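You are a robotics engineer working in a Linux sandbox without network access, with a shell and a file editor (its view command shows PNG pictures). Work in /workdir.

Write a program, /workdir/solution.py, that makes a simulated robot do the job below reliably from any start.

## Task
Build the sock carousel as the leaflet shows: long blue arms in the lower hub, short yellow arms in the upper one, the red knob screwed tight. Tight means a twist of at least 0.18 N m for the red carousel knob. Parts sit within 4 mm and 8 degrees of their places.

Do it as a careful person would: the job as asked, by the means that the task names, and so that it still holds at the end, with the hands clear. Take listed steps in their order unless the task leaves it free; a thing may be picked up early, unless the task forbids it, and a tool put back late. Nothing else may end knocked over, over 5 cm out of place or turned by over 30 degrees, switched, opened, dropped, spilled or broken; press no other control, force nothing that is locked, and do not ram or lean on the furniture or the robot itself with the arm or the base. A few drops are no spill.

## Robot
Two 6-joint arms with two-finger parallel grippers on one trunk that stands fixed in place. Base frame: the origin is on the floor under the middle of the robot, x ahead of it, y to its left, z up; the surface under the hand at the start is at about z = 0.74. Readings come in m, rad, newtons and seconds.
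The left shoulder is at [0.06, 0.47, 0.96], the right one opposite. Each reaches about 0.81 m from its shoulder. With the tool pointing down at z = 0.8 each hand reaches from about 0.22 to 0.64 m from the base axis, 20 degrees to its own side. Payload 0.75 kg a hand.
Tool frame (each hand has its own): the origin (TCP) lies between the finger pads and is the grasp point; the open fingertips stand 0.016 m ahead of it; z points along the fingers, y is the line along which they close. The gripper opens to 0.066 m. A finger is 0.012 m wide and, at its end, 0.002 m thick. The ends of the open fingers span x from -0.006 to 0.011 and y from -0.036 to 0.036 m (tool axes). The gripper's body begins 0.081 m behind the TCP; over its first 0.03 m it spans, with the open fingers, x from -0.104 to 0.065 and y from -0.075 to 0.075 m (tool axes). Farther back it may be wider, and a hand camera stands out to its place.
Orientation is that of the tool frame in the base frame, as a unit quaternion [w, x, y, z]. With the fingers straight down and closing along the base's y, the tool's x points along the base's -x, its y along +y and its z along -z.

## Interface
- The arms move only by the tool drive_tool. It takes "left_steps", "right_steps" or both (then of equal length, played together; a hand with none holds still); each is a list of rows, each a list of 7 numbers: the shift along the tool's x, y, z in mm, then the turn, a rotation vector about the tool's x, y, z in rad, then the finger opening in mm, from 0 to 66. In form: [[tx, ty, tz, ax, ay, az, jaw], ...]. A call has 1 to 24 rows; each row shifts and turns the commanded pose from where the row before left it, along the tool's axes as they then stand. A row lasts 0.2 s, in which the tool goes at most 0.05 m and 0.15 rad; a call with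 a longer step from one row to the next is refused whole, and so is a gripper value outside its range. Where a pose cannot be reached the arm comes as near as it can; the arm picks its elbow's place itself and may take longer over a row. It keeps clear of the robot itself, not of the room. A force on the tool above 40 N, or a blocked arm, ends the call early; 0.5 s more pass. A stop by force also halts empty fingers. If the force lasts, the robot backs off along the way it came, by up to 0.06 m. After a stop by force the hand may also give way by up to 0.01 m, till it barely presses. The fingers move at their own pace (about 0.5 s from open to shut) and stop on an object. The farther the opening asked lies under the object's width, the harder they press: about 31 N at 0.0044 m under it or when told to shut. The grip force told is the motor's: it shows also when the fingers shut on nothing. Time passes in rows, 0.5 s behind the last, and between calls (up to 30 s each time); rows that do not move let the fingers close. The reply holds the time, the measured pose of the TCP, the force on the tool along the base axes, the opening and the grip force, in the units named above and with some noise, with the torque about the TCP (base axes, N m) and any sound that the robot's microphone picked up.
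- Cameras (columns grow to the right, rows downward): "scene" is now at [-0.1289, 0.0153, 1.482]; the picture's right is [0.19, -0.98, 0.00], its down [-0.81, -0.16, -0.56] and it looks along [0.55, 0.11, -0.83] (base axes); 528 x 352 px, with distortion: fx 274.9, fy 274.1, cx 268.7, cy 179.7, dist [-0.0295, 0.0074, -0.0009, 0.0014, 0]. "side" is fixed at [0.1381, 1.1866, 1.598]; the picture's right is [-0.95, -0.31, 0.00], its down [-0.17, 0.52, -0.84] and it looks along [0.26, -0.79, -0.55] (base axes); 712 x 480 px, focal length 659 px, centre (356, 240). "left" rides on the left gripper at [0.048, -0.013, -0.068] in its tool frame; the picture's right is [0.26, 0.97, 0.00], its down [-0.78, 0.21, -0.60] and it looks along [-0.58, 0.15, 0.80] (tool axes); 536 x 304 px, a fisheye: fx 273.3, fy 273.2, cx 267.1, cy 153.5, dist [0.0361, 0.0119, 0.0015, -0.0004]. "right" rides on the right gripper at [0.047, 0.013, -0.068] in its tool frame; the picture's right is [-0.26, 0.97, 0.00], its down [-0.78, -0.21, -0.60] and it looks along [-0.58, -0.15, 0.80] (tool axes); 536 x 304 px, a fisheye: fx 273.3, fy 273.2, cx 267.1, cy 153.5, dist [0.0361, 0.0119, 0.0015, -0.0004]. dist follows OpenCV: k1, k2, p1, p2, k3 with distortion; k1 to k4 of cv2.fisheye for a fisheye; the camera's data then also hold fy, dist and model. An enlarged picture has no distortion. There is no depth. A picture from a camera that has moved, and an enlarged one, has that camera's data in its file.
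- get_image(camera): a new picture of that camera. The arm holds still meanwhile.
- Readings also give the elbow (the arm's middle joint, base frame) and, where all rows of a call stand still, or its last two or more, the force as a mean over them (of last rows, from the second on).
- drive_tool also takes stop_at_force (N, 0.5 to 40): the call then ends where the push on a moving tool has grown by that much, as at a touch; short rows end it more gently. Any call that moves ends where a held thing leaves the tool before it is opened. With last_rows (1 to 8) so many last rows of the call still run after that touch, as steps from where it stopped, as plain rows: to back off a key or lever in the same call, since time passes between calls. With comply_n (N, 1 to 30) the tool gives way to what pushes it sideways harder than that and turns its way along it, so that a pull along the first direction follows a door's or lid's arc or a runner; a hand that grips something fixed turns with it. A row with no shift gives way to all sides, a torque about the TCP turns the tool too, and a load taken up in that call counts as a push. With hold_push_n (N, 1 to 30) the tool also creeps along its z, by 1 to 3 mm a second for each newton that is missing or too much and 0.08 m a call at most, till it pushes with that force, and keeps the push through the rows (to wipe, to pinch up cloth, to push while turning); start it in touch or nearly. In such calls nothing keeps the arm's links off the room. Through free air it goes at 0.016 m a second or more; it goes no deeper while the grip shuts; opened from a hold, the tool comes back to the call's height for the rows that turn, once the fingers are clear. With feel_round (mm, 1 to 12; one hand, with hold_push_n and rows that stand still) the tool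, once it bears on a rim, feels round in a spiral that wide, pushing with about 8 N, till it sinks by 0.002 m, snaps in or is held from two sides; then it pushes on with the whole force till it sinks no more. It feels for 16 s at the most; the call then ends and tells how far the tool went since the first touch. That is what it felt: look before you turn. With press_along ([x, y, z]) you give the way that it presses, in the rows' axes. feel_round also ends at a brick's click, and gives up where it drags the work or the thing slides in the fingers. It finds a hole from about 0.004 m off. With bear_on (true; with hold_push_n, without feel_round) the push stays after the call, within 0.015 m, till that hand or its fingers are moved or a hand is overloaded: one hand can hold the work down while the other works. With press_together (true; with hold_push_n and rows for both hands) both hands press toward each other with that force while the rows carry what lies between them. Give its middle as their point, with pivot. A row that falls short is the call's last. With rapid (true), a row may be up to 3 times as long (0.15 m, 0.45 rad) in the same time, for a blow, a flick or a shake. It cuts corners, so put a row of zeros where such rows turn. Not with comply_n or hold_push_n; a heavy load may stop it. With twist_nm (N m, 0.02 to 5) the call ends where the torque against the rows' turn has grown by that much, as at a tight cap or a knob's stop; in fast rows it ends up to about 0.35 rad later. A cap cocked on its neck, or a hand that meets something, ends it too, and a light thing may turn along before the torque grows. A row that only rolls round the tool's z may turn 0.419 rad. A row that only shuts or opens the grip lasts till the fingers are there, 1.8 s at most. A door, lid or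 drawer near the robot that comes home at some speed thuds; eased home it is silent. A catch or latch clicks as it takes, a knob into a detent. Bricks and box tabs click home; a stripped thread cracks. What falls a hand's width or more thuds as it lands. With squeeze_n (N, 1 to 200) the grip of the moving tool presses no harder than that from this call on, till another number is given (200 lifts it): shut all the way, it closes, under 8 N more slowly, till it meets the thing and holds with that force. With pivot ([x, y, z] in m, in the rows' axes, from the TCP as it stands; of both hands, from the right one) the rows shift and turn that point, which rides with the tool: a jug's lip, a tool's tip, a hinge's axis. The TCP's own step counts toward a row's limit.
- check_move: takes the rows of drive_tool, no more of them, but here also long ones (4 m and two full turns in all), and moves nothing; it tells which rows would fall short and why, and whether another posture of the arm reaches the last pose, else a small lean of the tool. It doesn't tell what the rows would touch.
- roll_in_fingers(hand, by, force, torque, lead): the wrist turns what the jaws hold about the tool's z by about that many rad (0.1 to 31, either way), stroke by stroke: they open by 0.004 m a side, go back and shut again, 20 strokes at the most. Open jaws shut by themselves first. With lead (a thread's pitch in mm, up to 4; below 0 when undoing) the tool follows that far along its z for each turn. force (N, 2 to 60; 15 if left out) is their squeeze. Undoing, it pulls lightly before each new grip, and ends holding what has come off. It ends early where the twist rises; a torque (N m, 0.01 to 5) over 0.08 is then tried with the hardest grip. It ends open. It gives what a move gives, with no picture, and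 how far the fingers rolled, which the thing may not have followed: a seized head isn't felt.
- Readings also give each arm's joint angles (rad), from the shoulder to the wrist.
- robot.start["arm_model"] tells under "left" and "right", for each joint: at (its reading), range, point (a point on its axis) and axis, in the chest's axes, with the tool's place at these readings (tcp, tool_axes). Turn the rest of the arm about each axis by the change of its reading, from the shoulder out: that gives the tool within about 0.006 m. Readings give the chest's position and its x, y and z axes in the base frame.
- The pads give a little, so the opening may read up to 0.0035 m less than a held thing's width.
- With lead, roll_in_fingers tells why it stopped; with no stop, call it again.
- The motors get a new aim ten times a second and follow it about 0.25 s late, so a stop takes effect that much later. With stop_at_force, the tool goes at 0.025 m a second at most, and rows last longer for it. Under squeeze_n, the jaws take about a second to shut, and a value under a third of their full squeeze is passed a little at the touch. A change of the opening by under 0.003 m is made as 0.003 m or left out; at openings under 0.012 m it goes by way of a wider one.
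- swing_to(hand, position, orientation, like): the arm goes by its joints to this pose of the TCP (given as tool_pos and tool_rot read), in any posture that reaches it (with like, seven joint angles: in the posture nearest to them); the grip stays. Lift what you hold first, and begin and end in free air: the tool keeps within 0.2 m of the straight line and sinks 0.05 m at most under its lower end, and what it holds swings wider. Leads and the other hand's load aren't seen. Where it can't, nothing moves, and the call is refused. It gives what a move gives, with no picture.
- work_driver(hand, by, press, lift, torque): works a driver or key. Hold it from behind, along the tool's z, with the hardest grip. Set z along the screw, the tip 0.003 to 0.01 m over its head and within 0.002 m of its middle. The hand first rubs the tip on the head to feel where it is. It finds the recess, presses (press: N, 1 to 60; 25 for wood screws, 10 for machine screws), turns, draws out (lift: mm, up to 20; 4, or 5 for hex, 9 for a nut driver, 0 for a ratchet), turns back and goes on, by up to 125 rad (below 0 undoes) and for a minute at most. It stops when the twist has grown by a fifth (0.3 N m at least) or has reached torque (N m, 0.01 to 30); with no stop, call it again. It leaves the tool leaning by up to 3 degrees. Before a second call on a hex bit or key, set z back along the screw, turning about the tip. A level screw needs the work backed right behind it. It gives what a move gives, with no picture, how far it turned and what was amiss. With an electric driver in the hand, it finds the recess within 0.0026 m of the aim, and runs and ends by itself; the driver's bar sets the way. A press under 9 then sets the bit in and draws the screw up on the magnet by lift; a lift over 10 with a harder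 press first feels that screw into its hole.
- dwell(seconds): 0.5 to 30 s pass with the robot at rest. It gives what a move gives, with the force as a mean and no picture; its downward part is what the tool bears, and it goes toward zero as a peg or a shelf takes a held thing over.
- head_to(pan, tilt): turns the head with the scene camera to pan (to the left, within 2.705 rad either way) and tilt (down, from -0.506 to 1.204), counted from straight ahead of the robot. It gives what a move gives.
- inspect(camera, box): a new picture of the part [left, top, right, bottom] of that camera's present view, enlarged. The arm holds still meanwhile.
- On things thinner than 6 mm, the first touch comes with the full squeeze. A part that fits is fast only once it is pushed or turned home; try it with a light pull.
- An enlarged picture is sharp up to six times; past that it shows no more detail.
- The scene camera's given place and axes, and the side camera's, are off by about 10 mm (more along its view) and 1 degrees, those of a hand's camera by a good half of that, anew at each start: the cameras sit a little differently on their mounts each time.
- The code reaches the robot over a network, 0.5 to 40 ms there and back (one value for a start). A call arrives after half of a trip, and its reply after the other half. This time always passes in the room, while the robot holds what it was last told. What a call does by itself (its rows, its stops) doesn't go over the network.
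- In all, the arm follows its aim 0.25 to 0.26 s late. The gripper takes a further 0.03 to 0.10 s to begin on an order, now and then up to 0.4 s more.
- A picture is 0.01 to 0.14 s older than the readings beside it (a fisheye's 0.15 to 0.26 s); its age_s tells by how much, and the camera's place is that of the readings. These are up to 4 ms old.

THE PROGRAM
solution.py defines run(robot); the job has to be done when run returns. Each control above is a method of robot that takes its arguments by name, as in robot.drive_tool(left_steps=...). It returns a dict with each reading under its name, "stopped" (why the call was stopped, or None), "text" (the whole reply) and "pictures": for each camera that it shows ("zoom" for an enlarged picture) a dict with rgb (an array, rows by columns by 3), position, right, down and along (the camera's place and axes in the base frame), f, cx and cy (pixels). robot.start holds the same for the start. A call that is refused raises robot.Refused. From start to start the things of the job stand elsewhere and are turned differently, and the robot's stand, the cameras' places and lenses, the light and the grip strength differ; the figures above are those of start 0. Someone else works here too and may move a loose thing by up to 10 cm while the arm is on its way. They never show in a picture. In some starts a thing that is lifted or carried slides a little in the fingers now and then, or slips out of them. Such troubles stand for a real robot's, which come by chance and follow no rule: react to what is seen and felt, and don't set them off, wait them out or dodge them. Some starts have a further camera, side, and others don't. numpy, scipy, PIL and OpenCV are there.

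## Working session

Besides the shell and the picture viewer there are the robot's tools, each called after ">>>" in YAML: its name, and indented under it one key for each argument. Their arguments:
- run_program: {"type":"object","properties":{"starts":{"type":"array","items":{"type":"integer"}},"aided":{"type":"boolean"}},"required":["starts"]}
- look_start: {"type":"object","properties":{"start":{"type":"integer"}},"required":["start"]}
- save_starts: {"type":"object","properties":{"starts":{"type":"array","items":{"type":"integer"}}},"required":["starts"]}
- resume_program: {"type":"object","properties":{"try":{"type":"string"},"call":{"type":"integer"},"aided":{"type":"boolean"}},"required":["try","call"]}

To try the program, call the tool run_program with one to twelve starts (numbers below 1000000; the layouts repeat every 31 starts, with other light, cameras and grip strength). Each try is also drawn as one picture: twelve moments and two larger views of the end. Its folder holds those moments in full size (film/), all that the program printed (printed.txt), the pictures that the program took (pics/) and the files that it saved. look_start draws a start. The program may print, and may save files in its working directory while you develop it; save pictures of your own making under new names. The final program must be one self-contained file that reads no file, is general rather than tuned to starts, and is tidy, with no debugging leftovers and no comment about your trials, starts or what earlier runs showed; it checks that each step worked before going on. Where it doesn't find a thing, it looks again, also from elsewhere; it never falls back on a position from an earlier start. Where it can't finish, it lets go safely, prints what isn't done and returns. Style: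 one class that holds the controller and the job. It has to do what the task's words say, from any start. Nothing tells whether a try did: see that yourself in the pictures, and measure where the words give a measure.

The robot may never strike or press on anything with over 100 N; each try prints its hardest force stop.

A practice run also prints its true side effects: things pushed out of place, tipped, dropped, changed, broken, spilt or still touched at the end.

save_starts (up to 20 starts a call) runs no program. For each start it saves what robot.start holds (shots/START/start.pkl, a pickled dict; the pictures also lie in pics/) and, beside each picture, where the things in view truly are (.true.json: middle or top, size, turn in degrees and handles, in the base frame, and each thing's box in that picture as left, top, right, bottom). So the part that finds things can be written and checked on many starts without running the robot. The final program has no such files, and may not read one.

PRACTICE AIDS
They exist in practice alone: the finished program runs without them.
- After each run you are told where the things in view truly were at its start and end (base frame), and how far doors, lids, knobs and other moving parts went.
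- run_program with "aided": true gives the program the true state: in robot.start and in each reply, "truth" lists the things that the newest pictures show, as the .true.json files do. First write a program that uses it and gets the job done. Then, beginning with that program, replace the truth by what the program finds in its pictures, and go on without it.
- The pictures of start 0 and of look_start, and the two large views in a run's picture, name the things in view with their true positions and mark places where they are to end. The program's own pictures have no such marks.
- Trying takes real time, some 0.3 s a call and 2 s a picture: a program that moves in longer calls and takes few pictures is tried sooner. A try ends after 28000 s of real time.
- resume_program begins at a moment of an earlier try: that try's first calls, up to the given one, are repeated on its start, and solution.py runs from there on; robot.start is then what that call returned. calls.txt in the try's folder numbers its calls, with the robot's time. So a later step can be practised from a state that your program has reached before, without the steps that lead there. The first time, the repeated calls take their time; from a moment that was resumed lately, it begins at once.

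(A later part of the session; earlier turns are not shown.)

```bash
cd /workdir && for r in 77 78; do n=$(grep -n "does not go in" runs/029_start$r/log.txt | cut -d: -f1); s=$(head -$n runs/029_start$r/log.txt | grep -n "^STEP" | tail -1 | cut -d: -f1); echo "== $r"; sed -n "${s},${n}p" runs/029_start$r/log.txt | awk '/^enter/{f=1} /^plan|^STEP/{print} f' | cut -c1-230; done
```

```text
== 77
STEP 15 arm 5 of the yellow hub
plan yellow arm [ 596. -417.  751.] ('right', 'left', (80, -11, -15, 0), (30, 4.7, 45, 180), 'room 3.3 cost 29', array([-1., 49., 83., -6., 32., 15.])) 2.1s
enter left yellow arm cost=8.0 heading=124.0 q=[-57.  40.  60.   1.  34.  -1.] low=[-57.  43.  65.   1.  27.  -1.] slot=2 turn=0.0
  glide left [407. -61. 995.] miss [-0.4  0.6 -2. ] [ 0.1 -0.  -0.2] q [-57.  41.  60.   1.  35.  -1.] F [1.3, -2.3, 3.7] w 7.0
 observe [158] True 0.71 0.71 [0.71] part [ 0.3  0.  -0.5 -0.  -0.  -0. ] work [-6.1  0.7  0.1] [-0.2 -0.3  0.7] cam [-5.8 -1.8 -0.3] sep 0 tip [-3.2 -4.9 22.6]
  glide left [401. -62. 992.] miss [-0.7 -0.5 -1.1] [ 0.2 -0.2 -0. ] q [-58.  41.  59.   3.  38.  -4.] F [-6.6, 10.5, -2.9] w 7.0
  creep [ -0.8  -0.7 -10. ] cmd [ -2.    0.8 -15.9] -> [0.4 0.2 0.5] F [2.3, -2.4, 3.3] ex 0.3
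 observe [159, 160] False 0.75 0.38 [0.59 0.51] part [ 0.7  0.  -0.6  0.   0.6 -0. ] work [-2.1 -5.4 -0.7] [ -0.4  -1.  -11.8] cam [-8.2 -4.4 -3.6] [-6.6 -3.9  0.5] sep 57 tip [1.4 1.9 6.5]
 observe [161] True 0.92 0.76 [0.84] part [ 0.6  0.  -0.3  0.   0.2 -0. ] work [ 2.1 -2.2  0.1] [-0.3 -0.7 -0.2] cam [-6.6 -3.4  1.5] sep 0 tip [4.2 2.6 6.2]
  creep [ 4.5 -1.8  4.8] cmd [ 7.8 -2.2 10.4] -> [-1.5 -0.2 -3.2] F [-7.9, 10.8, -2.6] ex 0.0
 observe [162, 163] True 0.94 0.80 [0.85 0.91] part [-0.4  0.  -0.3  0.  -0.1 -0. ] work [-1.3 -2.9  1.4] [-0.2 -0.3  0.1] cam [-7.6 -5.1  2.7] [-7.1 -5.2  0.5] sep 43 tip [-0.5 -5.  13.4]
  creep [-4.4 -2.2 -7.5] cmd [ -7.6  -2.  -12.8] -> [ 0.8 -0.2  1.4] F [2.5, -3.9, 3.0] ex 1.0
  creep [ 0.8 -0.2 -0.6] cmd [ 4.1 -0.6  4.3] -> [ 0.6 -0.5 -0.4] F [-6.8, 10.2, -1.9] ex 0.2
  creep [ 0.6 -0.5 -1.4] cmd [ 0.6 -0.7 -1.2] -> [ 0.   0.1 -0.9] F [-7.5, 10.8, -1.8] ex 0.5
  creep [ 0.   0.1 -5.9] cmd [ -1.    2.3 -11.5] -> [-0.6  0.7 -0.8] F [0.7, -1.9, 5.6] ex 2.2
  creep [-0.3  0.3 -4. ] cmd [-0.2  0.5 -5.6] -> [-0.7  0.9 -3.6] F [-1.2, -1.9, 12.2] ex 6.1
 sink False 6.2 of 9.9 extra calls 0
 observe [164] True 0.86 0.92 [0.88] part [ 0.8  0.  -0.4 -0.  -0.4 -0. ] work [ 0. -0. -0.] [0.  0.2 1.7] cam [-7.3 -4.5  1. ] sep 0 tip [-0.5 -0.5 -2.2]
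  creep [ 0.2  0.1 -4. ] cmd [ 0.5  0.3 -4. ] -> [-0.1  0.5 -3.9] F [-1.7, -0.1, 13.6] ex 9.6
 sink False 0.3 of 20.1 extra calls -4
 observe [165] True 0.78 0.92 [0.84] part [ 0.9 -0.   0.4 -0.  -0.   0. ] work [ 0. -0. -0.] [-0.1  0.1 -1. ] cam [-8.2 -3.6  1.3] sep 0 tip [ 0.2  0.1 -2.4]
  creep [ 0.4  0.3 -5. ] cmd [ 0.4  0.3 -5. ] -> [ 0.1  0.6 -5. ] F [-3.1, 2.4, 13.5] ex 13.6
  creep [ 0.5 -0.6 -5. ] cmd [  1.3   0.4 -15.4] -> [-0.  -0.7  4.5] F [-4.7, 4.2, 11.6] ex 16.2
  creep [-0.2 -0.4 -5. ] cmd [-2.2 -1.7 -5. ] -> [-0.5 -0.1 -3.7] F [-4.7, 5.5, 14.3] ex 19.0
  creep [ 0.2 -1.3 -5. ] cmd [ -1.3  -1.5 -13.7] -> [-0.2 -0.1 -0.4] F [-5.6, 7.5, 16.2] ex 21.4
 sink True 26.6 of 20.0 extra calls 4
 observe [166] False 0.07 0.52 [0.34] part [-0.7 -0.  11.8 -0.  22.2  0. ] work [-0.  0.  0.] [-0.3 -1.   1.5] cam [ 0.9 -7.4 -1.9] sep 0 tip [ -6.2  -0.1 -24.6]
  glide left [401. -65. 998.] miss [-0.2 -0.7  0.3] [ 0.2 -0.  -0. ] q [-58.  40.  60.   3.  36.  -3.] F [-0.6, 1.1, -5.3] w 7.0
 observe [167] False 0.04 0.87 [0.31] part [-0.8 -0.  11.5 -0.  21.3  0. ] work [ 6.  -0.1 -1.9] [ 0.1 -0.4 -2.6] cam [-3.3 -3.8 -0.1] sep 0 tip [-4.7 -0.9 39.4]
 observe [168] False 0.04 0.77 [0.5] part [-1.1 -0.   8.3 -0.  15.3  0. ] work [-1.7  2.1 -2.6] [ 0.3  0.4 -2.9] cam [-7.3 -4.  -1.1] sep 0 tip [-3.5 -1.  39.5]
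 observe [169] False 0.00 0.83 [0.44] part [  4.8  -0.  -10.5  -0.  -21.    0. ] work [ 5.6  0.5 -4.4] [0.1 0.1 9.5] cam [-2.8 -4.4 -2.1] sep 0 tip [14.3 -1.4 23.3]
 observe [170] False 0.08 0.73 [0.48] part [-0.8 -0.   8.7 -0.  14.8  0. ] work [-0.4  2.5 -3.6] [ 0.3  0.4 -1.9] cam [-6.4 -3.8 -2.2] sep 0 tip [-3.1 -0.9 45.2]
  glide left [ 401.  -65. 1011.] miss [ 0.5 -0.4  3.2] [-0.1 -0.2  0.1] q [-58.  40.  59.   2.  36.  -3.] F [-1.8, 0.2, -3.3] w 7.0
 observe [171] False 0.03 0.89 [0.54] part [  3.   -0.   -7.7  -0.  -15.1   0. ] work [ 1.3  4.2 -2.7] [ 0.2  0.2 -3.4] cam [-5.3 -1.5 -1.7] sep 0 tip [10.9 -1.3 30.8]
 observe [172] False 0.00 0.67 [0.36] part [  2.9  -0.   -7.3  -0.  -14.9   0. ] work [ 4.7  2.2 -4.3] [-0.7 -0.  11.2] cam [-3.5 -3.  -2.7] sep 0 tip [10.4 -1.1 33.4]
 observe [173] False 0.02 0.83 [0.49] part [  2.9  -0.   -7.4  -0.  -14.9   0. ] work [ 2.5  3.5 -3. ] [0.3 0.2 6.9] cam [-3.8 -2.1 -2.1] sep 0 tip [10.4 -1.2 34.7]
 observe [174] False 0.00 0.78 [0.49] part [  4.7  -0.  -10.5  -0.  -21.    0. ] work [ 5.2  2.5 -3.8] [-0.3 -0.2 -3.2] cam [-3.4 -3.2 -2.2] sep 0 tip [13.9 -1.3 33.9]
  glide left [ 401.  -65. 1019.] miss [ 0.3 -0.2  2.9] [-0.  -0.1  0.1] q [-58.  39.  59.   2.  36.  -3.] F [-1.3, 0.0, -3.8] w 7.0
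PRINT Setback: the yellow arm does not go in. ['add_arm', 'insert', 'enter']
== 78
STEP 7 arm 4 of the blue hub
plan blue arm [586. 492. 769.] ('left', 'left', (30, 4.7, 30, 180), (30, 4.7, 30, 180), 'room 8.0 cost 63', array([  1.,  42.,  99.,  23.,  11., -21.])) 0.7s
enter left blue arm cost=13.0 heading=146.0 q=[-48.  21. 100.  14.  31. -24.] low=[-48.  26. 103.  18.  23. -29.] slot=0 turn=0.0
  glide left [387. 138. 919.] miss [-0.3 -0.5 -0. ] [-0.  -0.3  0.2] q [-48.  21.  99.  13.  31. -24.] F [1.5, -0.6, 3.8] w 7.0
 observe [81] False 0.90 0.43 [0.64] part [ 0.4 -0.   6.6  0.  13.3  0. ] work [-1.7  2.4 10.7] [-0.6 -1.4 -2.5] cam [-3.5 -1.5  9.4] sep 0 tip [-6.9  1.2 31. ]
 observe [82] False 0.93 0.43 [0.68] part [-2.   0.   7.1  0.  14.3 -0. ] work [ 1.5 -0.4 11.1] [-0.7 -1.1  0.4] cam [-0.3 -6.3 10.2] sep 0 tip [-8.4  1.1 29.4]
 observe [83] False 0.89 0.49 [0.67] part [ 0.4 -0.   6.6  0.  13.4  0. ] work [-1.6  1.5 10.5] [-0.2 -2.2 -3. ] cam [-2.7 -2.8 10. ] sep 0 tip [-5.5  1.3 28.2]
 observe [84] False 0.93 0.44 [0.69] part [-2.2  0.   6.8  0.  14.3 -0. ] work [ 1.7 -0.4 10.6] [-0.8 -1.6  0.7] cam [-0.6 -6.3 10.4] sep 0 tip [-8.1  1.4 27.6]
  glide left [386. 140. 919.] miss [-0.7 -0.4 -0.1] [ 0.2 -0.2  0.2] q [-48.  21. 100.  13.  31. -24.] F [0.5, 0.9, -5.6] w 7.0
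 observe [85] False 0.90 0.44 [0.68] part [-2.   0.   8.   0.  14.2 -0. ] work [ 5.   0.3 10.2] [-0.3 -2.  -6.2] cam [-3.8 -5.7 10.9] sep 0 tip [-9.5  0.9 35.9]
 observe [86] True 0.89 0.55 [0.7] part [ 0.3  0.   6.7  0.  13.5 -0. ] work [-1.4  1.9 10.9] [-0.4 -2.  -3.4] cam [-3.2 -1.3  9.4] sep 0 tip [-8.   2.3 25.8]
  glide left [390. 143. 925.] miss [-0.2  0.4  0.4] [-0.2  0.   0.3] q [-45.  25.  89.   1.  49.  -8.] F [-6.9, 6.0, -1.3] w 7.0
  creep [-0.2  0.4 -8.6] cmd [ -3.4   3.7 -15.1] -> [-0.   0.3  0.3] F [1.0, -1.6, 4.0] ex 0.0
 observe [87, 88] True 0.90 0.73 [0.82 0.81] part [-1.4 -0.   2.3 -0.   4.7  0. ] work [ 1.5 -2.4 -0.9] [ 0.2 -1.9  5.2] cam [-2.  -3.3  7.6] [-6.2 -5.5 12. ] sep 70 tip [ 2.  -3.1 10.2]
NOROOM left
  glide left [389. 144. 928.] miss [-0.5 -0.4  0.3] [ 0.2 -0.2  0.1] q [-45.  25.  89.   1.  49.  -9.] F [0.3, 0.5, -6.0] w 7.0
 observe [89] True 0.91 0.94 [0.93] part [ 0.6 -0.   0.1 -0.  -0.1  0. ] work [-0.   2.9 -0.8] [ 0.5 -2.3 -1.6] cam [-1.4 -4.4 11.1] sep 0 tip [ 2.4  0.5 27.3]
NOROOM left
  glide left [390. 144. 933.] miss [-0.  -0.1 -0.5] [ 0.1 -0.3  0. ] q [-45.  24.  88.   1.  50.  -9.] F [0.4, 0.8, -6.2] w 7.0
PRINT Setback: the blue arm does not go in. ['add_arm', 'insert', 'enter']
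```

```bash
cd /workdir && for r in 79 81 87; do n=$(grep -n "does not go in" runs/029_start$r/log.txt | cut -d: -f1); s=$(head -$n runs/029_start$r/log.txt | grep -n "^STEP" | tail -1 | cut -d: -f1); echo "== $r"; sed -n "${s},${n}p" runs/029_start$r/log.txt | awk '/^enter/{f=1} /^plan|^STEP/{print} f' | cut -c1-210; done
```

```text
== 79
STEP 15 arm 5 of the yellow hub
plan yellow arm [ 551. -430.  738.] ('right', 'left', (22, 4.7, -30, 0), (63, 4.7, -15, 180), 'room 2.1 cost 61', array([  -8.,   61.,   69.,   42.,   63., -120.])) 4.5s
enter left yellow arm cost=26.0 heading=26.0 q=[-42.  48.  38.  14.  88. 112.] low=[-42.  48.  47.  14.  80. 110.] slot=3 turn=0.0
  glide left [497. 140. 990.] miss [-0.8 -0.8  1.8] [-0.3  0.   0.2] q [-42.  48.  38.  14.  88. 112.] F [11.9, -10.9, 2.2] w 7.0
 observe [177] True 0.72 0.63 [0.67] part [ 1.  -0.  -0.6  0.  -0.2  0. ] work [3.1 0.6 2.1] [0.7 0.3 7.6] cam [-3.3 -4.4 -0.5] sep 0 tip [-1.   0.1 20.8]
  glide left [496. 147. 988.] miss [-0.9  0.5 -0.8] [ 0.1 -0.2 -0.2] q [-42.  49.  36.  15.  91. 105.] F [-4.2, 3.7, -0.9] w 7.0
  creep [-0.9  0.3 -9.7] cmd [-2.8 -0.2 -7.9] -> [ 0.5 -0.8  3.1] F [6.3, -5.5, 2.9] ex 0.0
 observe [178, 179] False 0.77 0.45 [0.46 0.78] part [ 1.2  0.  -0.1 -0.   0.3 -0. ] work [-2.3  1.1  1.8] [-0.5 -0.4 -1. ] cam [-1.7 -3.7 -1.3] [-3.3 -4.   0.3] sep 83 tip [0.7 1.4 6.9]
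 observe [180] False 0.81 0.51 [0.63] part [ 1.2 -0.  -0.6 -0.   0.3 -0. ] work [-1.   0.5  0.3] [ 0.1  0.1 -2.2] cam [-4.2 -4.1 -0.4] sep 0 tip [0.4 1.5 6.1]
 observe [181] True 0.83 0.68 [0.77] part [ 0.6  0.   0.4  0.   0.3 -0. ] work [-2.8  0.4  2.5] [-0.  -0.5  6.1] cam [-3.8 -3.6  0.8] sep 0 tip [ 1.2 -2.6  4.9]
  glide left [489. 153. 990.] miss [-0.5 -0.1 -0.8] [ 0.3 -0.1  0.3] q [-42.  48.  38.  15.  93.  99.] F [4.0, -3.2, -3.0] w 7.0
  creep [-0.8  0.2 -9.7] cmd [ -2.8  -0.4 -15.3] -> [ 1.3 -0.2  2.2] F [12.4, -10.2, 2.8] ex 0.7
  glide left [487. 153. 995.] miss [ 0.5 -0.3  3. ] [-0.2  0.   0.1] q [-42.  48.  39.  15.  93.  98.] F [-9.5, 9.0, -4.4] w 7.0
 observe [183] True 0.66 0.73 [0.69] part [ 0.6 -0.   0.9 -0.   0.7  0. ] work [ 0.7  0.7 -0.2] [ 0.4  0.3 -3.8] cam [-2.8 -5.9  1.7] sep 0 tip [-1.7  2.  23.6]
  glide left [491. 150. 990.] miss [-0.3 -1.5  2.6] [-0.6 -0.2 -0.3] q [-42.  48.  39.  16.  91. 102.] F [-1.3, 0.8, 2.2] w 7.0
  creep [-0.1 -1.9 -6.3] cmd [-0.4 -3.  -6.1] -> [-0.3  0.9 -2.1] F [2.4, -1.2, 4.3] ex 1.7
 observe [184, 185] True 0.69 0.57 [0.62 0.64] part [ 1.  -0.  -0.7 -0.  -0.3  0. ] work [ 1.2 -0.2 -0.8] [-0.3  0.3 -1.5] cam [-4.4 -1.1  0. ] [-4.6 -3.2  0.7] sep 102 tip [-0.6  0.8 10. ]
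  creep [ 1.  -0.1 -4.1] cmd [ 2.7  2.1 -4.1] -> [-0.5  0.2 -2.4] F [1.9, -1.5, 3.0] ex 1.5
  creep [-0.5  0.2 -4.4] cmd [-2.1 -1.9 -3.5] -> [-0.8  0.3 -0.5] F [2.6, -2.3, 3.4] ex 2.9
  creep [-0.8  0.3 -1.5] cmd [-0.7  0.2  0.3] -> [-0.7  0.3  0.1] F [2.4, -1.5, 2.5] ex 3.2
  creep [-0.7  0.3 -0.7] cmd [-2.3  1.8  6.7] -> [ 1.4 -1.6  1.9] F [3.1, -2.9, 0.7] ex 0.5
  creep [ 1.4 -1.6  1.2] cmd [ 4. -4. -4.] -> [-1.2  0.7 -3. ] F [-10.7, 9.4, -4.0] ex 0.5
  creep [-1.   0.9 -6.5] cmd [-1.6  1.4 -6. ] -> [-0.4  0.6 -0.7] F [7.0, -5.1, 7.2] ex 2.7
  creep [-0.4  0.6 -4. ] cmd [ 1.3  2.6 -4. ] -> [-1.3 -1.5  3.5] F [9.3, -6.7, 6.3] ex 0.8
 sink True 13.2 of 10.5 extra calls 0
 observe [186] False 0.78 0.47 [0.57] part [-0.8  0.   8.  -0.   8.8 -0. ] work [-0.  0. -0.] [ 0.5 -0.3 -1.7] cam [-2.3 -3.4 -1.3] sep 0 tip [-1.9  0.5 -0.9]
  glide left [494. 150. 995.] miss [-0.3  0.  -0.7] [ 0.1 -0.   0.1] q [-42.  49.  35.  16.  93. 103.] F [-11.0, 9.9, -4.3] w 7.0
 observe [187] True 0.81 0.58 [0.67] part [-0.1  0.   8.1 -0.   9.4 -0. ] work [ 1.9  0.8 -2.1] [-0.  0.  8.] cam [-2.2 -3.1 -1.1] sep 0 tip [-2.9 -1.2 36.5]
  glide left [488. 154. 987.] miss [-0.5 -0.4  1.3] [-0.   0.3  0.1] q [-46.  47.  43.  25.  90.  92.] F [11.1, -9.5, 2.1] w 7.0
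  creep [-0.5 -0.1 -7.9] cmd [-0.6 -0.2 -7.8] -> [ 0.1  0.  -0.7] F [11.5, -9.8, 2.2] ex 0.5
 observe [188, 189] False 0.69 0.51 [0.45 0.71] part [ 2.  -0.  -1.6  0.  -1.3  0. ] work [-0.5  1.7 -0. ] [ 0.5 -0.2 -9.1] cam [-4. -2. -0.] [-1.  -2.5 -1.4] sep 54 tip [ 2.3  0.5 11.4]
 observe [190] False 0.32 0.62 [0.53] part [ 0.4  0.  -3.   0.  -2.9 -0. ] work [-0.4  2.1  0.4] [ 0.9 -0.3  3.5] cam [-0.9 -0.7 -2.2] sep 0 tip [ 1.3  0.5 11.3]
 observe [191] True 0.85 0.58 [0.69] part [ 1.6  0.  -1.6  0.  -1.5 -0. ] work [-0.9  0.4  0.1] [-0.1 -0.2 -6.7] cam [-1.5 -4.5 -1.3] sep 0 tip [ 1.9  2.1 13.4]
  glide left [491. 148. 987.] miss [-0.8  1.  -1.6] [0.3 0.3 0.2] q [-45.  47.  42.  23.  88.  98.] F [-8.5, 7.7, -2.8] w 7.0
  creep [ -0.8   1.3 -10.8] cmd [-3.1  3.5 -4.1] -> [ 0.8 -1.1  0.5] F [7.7, -8.9, 1.7] ex 0.6
  glide left [490. 149. 992.] miss [-0.1  0.2  0.7] [-0.1 -0.  -0.1] q [-45.  47.  42.  23.  89. 100.] F [-3.7, 5.7, -4.1] w 7.0
PRINT Setback: the yellow arm does not go in. ['add_arm', 'insert', 'enter']
== 81
STEP 15 arm 5 of the yellow hub
plan yellow arm [ 535. -418.  741.] ('right', 'left', (63, 4.7, 15, 0), (30, 4.7, -15, 0), 'room 1.7 cost 43', array([ 18.,  54.,  72., -10.,  56., -75.])) 4.4s
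enter left yellow arm cost=18.0 heading=-39.0 q=[-44.  46.  41.   1.  78.  -5.] low=[-44.  46.  49.   1.  70.  -5.] slot=4 turn=0.0
  glide left [475.  78. 998.] miss [-0.5  0.5  0.4] [ 0.1 -0.2  0.1] q [-44.  46.  40.   1.  79.  -5.] F [11.5, -11.0, 2.9] w 7.0
 observe [180] True 0.67 0.97 [0.74] part [-1.5  0.   1.8 -0.   2.7 -0. ] work [-9.3 -0.   1.3] [ 0.9  0.1 -3.9] cam [-9.7 -6.4  3.8] sep 0 tip [ 6.3  7.  24.5]
  glide left [463.  77. 997.] miss [ 0.2  0.2 -1.2] [-0.2  0.3 -0. ] q [-44.  39.  54.  -0.  66.  -2.] F [9.8, -9.1, 1.9] w 7.0
  creep [  0.1   0.4 -10.1] cmd [  2.5   2.8 -10.8] -> [-0.8 -1.6 -0.2] F [8.5, -9.3, 1.9] ex 0.0
 observe [181, 182] True 0.67 0.61 [0.66 0.63] part [ 0.3 -0.  -0.6 -0.  -0.3  0. ] work [ 2.8 -1.4  1.3] [ 0.8 -0.7 -9. ] cam [-10.   -4.2   4.2] [-7.7 -3.5  2.2] sep 67 tip [-3.8  4.  10.4]
  glide left [460.  70. 998.] miss [1.7 0.5 0.5] [-0.1 -0.2 -0. ] q [-45.  40.  51.  -2.  69.   8.] F [-7.7, 9.2, -2.2] w 7.0
  creep [ 1.8  0.4 -8.6] cmd [  3.1   3.6 -13.2] -> [-1.1 -0.4 -0.2] F [1.2, -1.8, 3.7] ex 2.0
 observe [183, 184] True 0.67 0.65 [0.61 0.72] part [-0.5 -0.  -0.2  0.  -0.1  0. ] work [-2.2  0.4 -0.4] [ 1.2  0.7 -4. ] cam [-6.2 -1.8  0.8] [-9.7 -2.9  3.5] sep 65 tip [0.6 4.3 9.9]
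  glide left [456.  67. 996.] miss [0.1 0.  0. ] [0.1 0.1 0.2] q [-44.  41.  49.  -3.  71.  12.] F [-8.6, 9.7, -3.9] w 7.0
  creep [ 0.1  0.1 -8.9] cmd [  1.4   3.2 -11.1] -> [-0.2 -0.6 -1.3] F [2.4, -2.3, 2.9] ex 0.7
 observe [185, 186] True 0.81 0.59 [0.68 0.74] part [-0.1  0.  -0.8  0.  -0.2 -0. ] work [ 0.1  1.6 -1.5] [ 1.3  0.1 10.4] cam [-9.3 -1.7  1.2] [-11.1  -3.8   1.5] sep 64 tip [-0.6 -3.4 11.5]
  glide left [464.  73. 995.] miss [ 0.3  0.1 -0.3] [ 0.1 -0.  -0.4] q [-45.  43.  47.   1.  73.   1.] F [-8.9, 9.4, -3.8] w 7.0
  creep [ 0.1 -0.1 -9.3] cmd [ -0.8   0.8 -11.4] -> [-0.4  0.3 -1.5] F [2.1, -2.1, 2.9] ex 3.2
  glide left [463.  72. 999.] miss [0.1 0.  1.5] [ 0. -0. -0.] q [-45.  43.  46.   1.  74.   1.] F [-3.5, 3.2, -4.5] w 7.0
 observe [188] True 0.61 0.62 [0.62] part [ 0.6 -0.  -0.3  0.  -0.1  0. ] work [ 4.5 -0.4 -1.9] [-0.1 -0.2 -4.3] cam [-7.7 -2.8 -0.1] sep 0 tip [-2.8 -1.2 25.9]
  glide left [465.  70. 993.] miss [-0.5 -0.9  2.9] [-0.  -0.3  0.1] q [-44.  44.  47.  -1.  73.   5.] F [-7.1, 6.8, -2.8] w 7.0
  creep [-0.3 -0.9 -6.3] cmd [-2.6 -2.4 -6.7] -> [ 0.   0.2 -3. ] F [1.0, -1.1, 2.9] ex 2.6
 observe [189, 190] False 0.60 0.40 [0.33 0.75] part [-0.5 -0.   0.4 -0.   0.2  0. ] work [-4.5  2.6  2.5] [ 0.  -0.3 -2.8] cam [-3.3 -2.2 -3.7] [-10.3  -3.9   2.1] sep 77 tip [-0.4 -0.9 12.2]
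 observe [191] False 0.75 0.46 [0.63] part [ 1.2 -0.  -0.1 -0.  -0.2  0. ] work [-2.2 -1.3  2.9] [-0.  -0.3  3.9] cam [-6.8 -4.6  1.8] sep 0 tip [ 1.2 -1.4  6.6]
 observe [192] True 0.66 0.69 [0.67] part [-0.9 -0.   0.7 -0.   0.6  0. ] work [-5.3  0.3  3.3] [-0.1 -0.2  3.8] cam [-10.2  -3.    2.4] sep 0 tip [2.7 0.6 3.5]
  glide left [462.  72. 996.] miss [ 0.3 -0.5  1. ] [ 0.3 -0.1 -0.3] q [-45.  42.  49.   1.  72.   1.] F [7.8, -8.2, 0.4] w 7.0
  creep [ 0.1 -0.7 -8.1] cmd [  1.2  -1.9 -14. ] -> [ 0.5  0.6 -2.1] F [7.8, -6.6, 2.2] ex 1.1
  glide left [ 462.   71. 1001.] miss [ 0.3 -0.   4.4] [ 0.  -0.1 -0. ] q [-45.  42.  49.   1.  72.   1.] F [-1.5, 2.5, -4.5] w 7.0
 observe [194] False 0.51 0.78 [0.59] part [-0.3  0.   0.3 -0.  -0.4 -0. ] work [-1.   1.2  0.7] [-0.4  0.8  4.4] cam [-9.3 -0.1  2.7] sep 0 tip [-0.5 -0.8 22.5]
 observe [195] True 0.70 0.78 [0.73] part [ 0.3  0.  -0.3 -0.  -0.6 -0. ] work [ 3.   1.8 -2. ] [-0.1  0.6 10.2] cam [-8.3 -2.1  0.5] sep 0 tip [-1.7 -8.2 27.9]
  glide left [472.  81. 994.] miss [-0.3 -0.2 -3. ] [-0.   0.2  0.2] q [-44.  42.  47.   3.  73.  -9.] F [-4.8, 4.1, 0.3] w 7.0
  creep [ -0.4  -0.1 -11.9] cmd [ -3.1  -1.1 -13. ] -> [-0.  -0.3  3.1] F [2.8, -3.3, 3.4] ex 0.4
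 observe [196, 197] False 0.65 0.61 [0.49 0.79] part [-0.3 -0.  -0.1  0.   0.3  0. ] work [-3.3 -2.9  1.5] [-0.3 -0.8 -7.7] cam [-6.7 -0.5 -3. ] [-11.1  -3.8   2.3] sep 59 tip [-1.4  0.3  5.3]
 observe [198] True 0.65 0.88 [0.76] part [ 0.5  0.   0.2  0.   0.3 -0. ] work [ 1.9  0.5 -1. ] [0.1 0.  4.1] cam [-6.6 -1.7  0.2] sep 0 tip [-2.3 -2.6  6. ]
  glide left [475.  85. 993.] miss [ 0.2  0.5 -0.2] [-0.   0.2 -0.1] q [-44.  43.  48.   4.  72. -13.] F [-9.4, 8.7, -4.4] w 7.0
  creep [ 0.   0.4 -9.2] cmd [ -0.6   1.5 -10.3] -> [ 0.1 -1.9  2.9] F [4.4, -4.6, 2.8] ex 0.1
  glide left [475.  87. 998.] miss [ 0.1  0.1 -0.6] [ 0.1 -0.1 -0. ] q [-44.  43.  47.   4.  74. -13.] F [-4.9, 3.8, -3.4] w 7.0
PRINT Setback: the yellow arm does not go in. ['add_arm', 'insert', 'enter']
== 87
STEP 6 arm 3 of the blue hub
plan blue arm [567. 398. 774.] ('left', 'left', (100, 4.7, -15, 0), (100, 4.7, -15, 0), 'room 8.0 cost 51', array([-5., 65., 46., -4., 54., -4.])) 0.5s
enter left blue arm cost=19.0 heading=-134.0 q=[-51.  48.  52. -14.  79.  86.] low=[-51.  50.  57. -15.  72.  88.] slot=3 turn=0.0
  glide left [356.  31. 921.] miss [ 0.1 -0.2  0.4] [ 0.  -0.1 -0. ] q [-51.  48.  52. -14.  79.  86.] F [1.5, -1.2, 3.1] w 7.0
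 observe [67] False 0.84 0.99 [0.93] part [ 0.9 -0.1  0.6 -0.   0.2  0.1] work [ 6.2  4.3 -0.6] [0.2 0.2 4.7] cam [-3.1 -0.1  2.7] sep 0 tip [-0.4 -0.  23.1]
 observe [68] True 0.88 0.94 [0.9] part [-0.8 -0.  -0.4 -0.  -0.5  0. ] work [ 1.9 -1.7 -1.2] [0.2 0.3 4.6] cam [-3.3 -5.5  1.5] sep 0 tip [-2.  -4.5 22.2]
  glide left [363.  22. 914.] miss [-0.6  1.   0.2] [-0.2  0.2 -0.2] q [-51.  49.  50. -13.  77.  82.] F [-7.5, 10.0, -1.0] w 6.7
  creep [-0.8  1.3 -8.4] cmd [-2.9  3.3 -5.4] -> [0.8 0.1 1. ] F [4.5, -5.0, 1.7] ex 2.5
 observe [69, 70] True 0.95 0.82 [0.92 0.87] part [-1.5  0.1 -0.3  0.  -0.1 -0. ] work [-0.1  4.3 -0.7] [ 0.7 -0.2  8.8] cam [-3.7 -0.8  0. ] [-6.9 -3.   2.1] sep 78 tip [ 2.6 -2.5  9. ]
  glide left [377.  14. 912.] miss [ 0.2 -0.8 -0.5] [-0.1 -0.2 -0.2] q [-51.  52.  46. -12.  77.  72.] F [-10.0, 10.4, -2.4] w 6.7
  creep [-0.1 -0.8 -9.8] cmd [ -3.1  -1.9 -14.2] -> [ 0.1 -0.1  2.2] F [2.2, -2.1, 2.2] ex 0.1
 observe [71, 72] True 0.80 0.75 [0.61 0.96] part [ 0.4 -0.  -0.  -0.   0.   0. ] work [-0.3  0.9  0.8] [-0.   0.3 -5.4] cam [ 3.3 -0.9 -1.9] [-2.9 -1.7  0.9] sep 80 tip [1.2 0.9 4.6]
  glide left [368.  21. 914.] miss [ 0.6 -0.4  0.6] [-0.1  0.1 -0.1] q [-51.  50.  50. -13.  77.  78.] F [9.9, -12.4, -0.5] w 6.7
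  creep [ 0.5 -0.2 -8.2] cmd [  1.6  -0.5 -17.7] -> [-0.3 -0.5  1.1] F [6.6, -7.5, 1.0] ex 0.0
  glide left [367.  23. 919.] miss [ 0.8 -0.5  0.2] [-0.   0.1 -0.1] q [-51.  49.  50. -13.  77.  78.] F [2.0, -2.8, -3.6] w 6.7
 observe [74] True 0.97 0.90 [0.94] part [ 1.7 -0.  -6.7 -0.  -4.1  0. ] work [-1.   2.3 -1.1] [-0.3 -0.3 -7.8] cam [-5.3  0.9  1.9] sep 0 tip [ 3.   6.1 22.2]
  glide left [354.  35. 912.] miss [-1.8  0.7  0.3] [0.4 0.  0.5] q [-53.  47.  55.  -9.  76.  83.] F [10.4, -10.5, -0.3] w 6.7
  creep [-1.3  0.2 -8.7] cmd [ -1.8   0.3 -10.4] -> [ 0.8 -0.3  0.4] F [9.6, -10.9, -0.2] ex 0.2
 observe [75, 76] True 0.81 0.75 [0.87 0.69] part [ 0.4 -0.  -1.8 -0.   0.1  0. ] work [-0.  -4.   3.1] [ 0.1  0.2 -0.2] cam [-5.3 -3.   5.4] [ 2.9 -2.9 -1.1] sep 82 tip [-1.5 -4.1  9.5]
  creep [ 2.  -3.9 -3.5] cmd [  0.7  -2.4 -14.6] -> [-1.1 -0.  -0.7] F [4.1, -3.7, 2.2] ex 1.0
  creep [-1.1 -0.  -2.7] cmd [-1.1 -0.  -2.8] -> [-0.5  1.1 -1.4] F [3.1, -3.3, 2.2] ex 2.8
  creep [-0.5  1.1 -2.4] cmd [ 1.8  2.8 -0.2] -> [-0.2 -0.6  0.8] F [3.0, -5.3, 2.4] ex 2.1
  creep [-0.2 -0.6  0. ] cmd [-0.5 -4.4 -4. ] -> [-0.2 -0.3  0.8] F [-5.6, 7.9, 0.0] ex 0.5
  creep [-0.1 -0.2 -3.4] cmd [-2.1  2.3 -3. ] -> [0.4 0.6 0.4] F [2.8, -2.8, 2.0] ex 1.6
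  creep [ 0.2  0.3 -4. ] cmd [ 2.1  2.6 -5.2] -> [1.2 0.6 1.4] F [2.7, -6.6, 6.0] ex 1.4
 sink True 8.8 of 7.4 extra calls 0
 observe [77] True 1.00 0.65 [0.84] part [-0.3  0.   7.   0.   2.5 -0. ] work [-0.  0. -0.] [ 0.8 -0.9  0.4] cam [-3.7 -2.9  1.3] sep 0 tip [-0.2 -1.3 -0.7]
  glide left [351.  32. 914.] miss [ 0.2 -0.   2.6] [-0.1 -0.1  0.2] q [-53.  45.  58.  -9.  73.  84.] F [0.7, -0.2, -5.5] w 6.7
 observe [78] True 0.76 0.97 [0.89] part [-0.5 -0.   0.7  0.   0.2  0. ] work [ 3.4  1.8 -0.1] [-1.1  0.8 -4. ] cam [-3.1 -2.1  2.7] sep 0 tip [ 4.2  1.2 28.9]
  glide left [352.  39. 914.] miss [ 0.4 -0.6  0.5] [ 0.2 -0.1 -0.1] q [-52.  46.  56. -12.  76.  89.] F [-7.8, 8.7, -1.6] w 6.7
  creep [ 0.2 -0.4 -8.6] cmd [ -1.3   0.7 -13. ] -> [-1.4  1.3 -0.3] F [2.2, -1.5, 3.7] ex 3.1
 observe [79, 80] True 0.83 0.82 [0.73 0.89] part [-1.2 -0.1 -0.  -0.   0.1  0. ] work [-1.3 -0.2 -1. ] [-0.4  0.3  3.3] cam [-1.3  1.5  0.9] [-3.7 -1.1  3.7] sep 58 tip [-2.   0.6  9.6]
  glide left [355.  33. 914.] miss [ 0.8 -0.9  0.2] [-0.3  0.  -0.2] q [-52.  47.  55. -12.  77.  86.] F [-6.5, 8.6, -2.7] w 6.7
  creep [ 0.6 -0.7 -8.8] cmd [  0.5   2.3 -16.9] -> [-1.5  0.2 -0.3] F [0.4, -1.6, 2.8] ex 1.4
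 observe [81, 82] True 0.78 0.91 [0.9  0.76] part [-1.3  0.   0.8 -0.   0.4 -0. ] work [ 2.2 -0.  -0.3] [-0.1 -0.2  0.3] cam [-2.1 -1.1  2.8] [-2.2 -2.3  3.2] sep 58 tip [-1.9 -1.2 10. ]
  creep [-0.3 -2.2 -4. ] cmd [-1.1 -5.9  0.4] -> [ 0.3  1.2 -2.4] F [-8.0, 10.1, -0.2] ex 0.8
  creep [ 0.3  1.2 -4.4] cmd [ 1.3  4.4 -6.9] -> [ 0.2  1.2 -0.4] F [1.3, -2.8, 2.3] ex 2.1
  creep [ 0.2  1.2 -1.4] cmd [ 0.3  1.  -0.4] -> [-0.4  0.6 -1.2] F [1.4, -2.0, 1.8] ex 3.5
  creep [-0.4  0.6 -2. ] cmd [-0.3  0.5 -1.6] -> [ 0.1 -1.3  2.3] F [2.4, -3.4, 2.5] ex 1.2
  creep [ 0.1 -1.3  1.6] cmd [-1.2 -4.4  2.1] -> [ 0.7  1.  -0.4] F [-8.3, 10.5, -1.2] ex 0.0
  creep [ 0.3  0.6 -3.9] cmd [ 1.1  3.9 -7.2] -> [-0.1 -0.8  1.5] F [2.0, -2.7, 2.8] ex 1.3
  creep [ 0.2 -0.6 -4. ] cmd [-2.3 -2.2 -5.6] -> [-0.1  0.2 -1.2] F [2.2, -2.0, 2.6] ex 0.9
 sink True 8.3 of 7.9 extra calls 0
 observe [83] True 0.76 0.93 [0.86] part [ 0.3 -0.  -2.1  0.  -0.7  0. ] work [ 0. -0.  0.] [ 0.8 -1.2  0.4] cam [-2.7 -2.5  3.2] sep 0 tip [ 0.7 -0.1 -8.1]
  creep [ 0.  -0.  -4.7] cmd [ 1.1  0.6 -4.7] -> [ 0.2  0.  -2.3] F [1.5, -2.1, 3.6] ex 2.6
 sink False 2.4 of 14.2 extra calls -2
 observe [84] True 0.78 0.96 [0.88] part [-1.1  0.1 -0.2  0.   0.2 -0. ] work [-0.  0.  0.] [ 0.2 -0.2 -0.8] cam [-2.2 -1.2  2.1] sep 0 tip [ -0.3  -0.1 -11.2]
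  creep [ 0.2 -0.2 -3.7] cmd [ 1.   0.6 -3.7] -> [ 0.4 -0.5 -0.7] F [2.0, -1.8, 3.7] ex 3.6
  creep [ 0.4 -0.5 -3.7] cmd [ 0.4 -0.5 -3.7] -> [ 0.3 -0.4  2.1] F [-0.7, 1.0, 3.1] ex 1.5
  creep [ 0.3 -0.3 -3.7] cmd [ 0.5 -0.1 -3.7] -> [-0.2  0.1 -2.6] F [-3.1, 3.9, 5.4] ex 3.6
 sink True 11.1 of 11.1 extra calls 1
 observe [85] False 0.51 0.97 [0.75] part [-0.4 -0.2  0.7 -0.   0.7  0.1] work [ 0. -0.  0.] [ 0.8 -0.6  0.6] cam [-1.6  0.3  2.1] sep 0 tip [ -0.9   0.4 -21.9]
  glide left [355.  32. 919.] miss [ 0.3 -0.3 -0.2] [-0.1 -0.   0.1] q [-52.  47.  54. -12.  77.  86.] F [0.0, -0.6, -5.6] w 6.7
PRINT Setback: the blue arm does not go in. ['add_arm', 'insert', 'enter']
```

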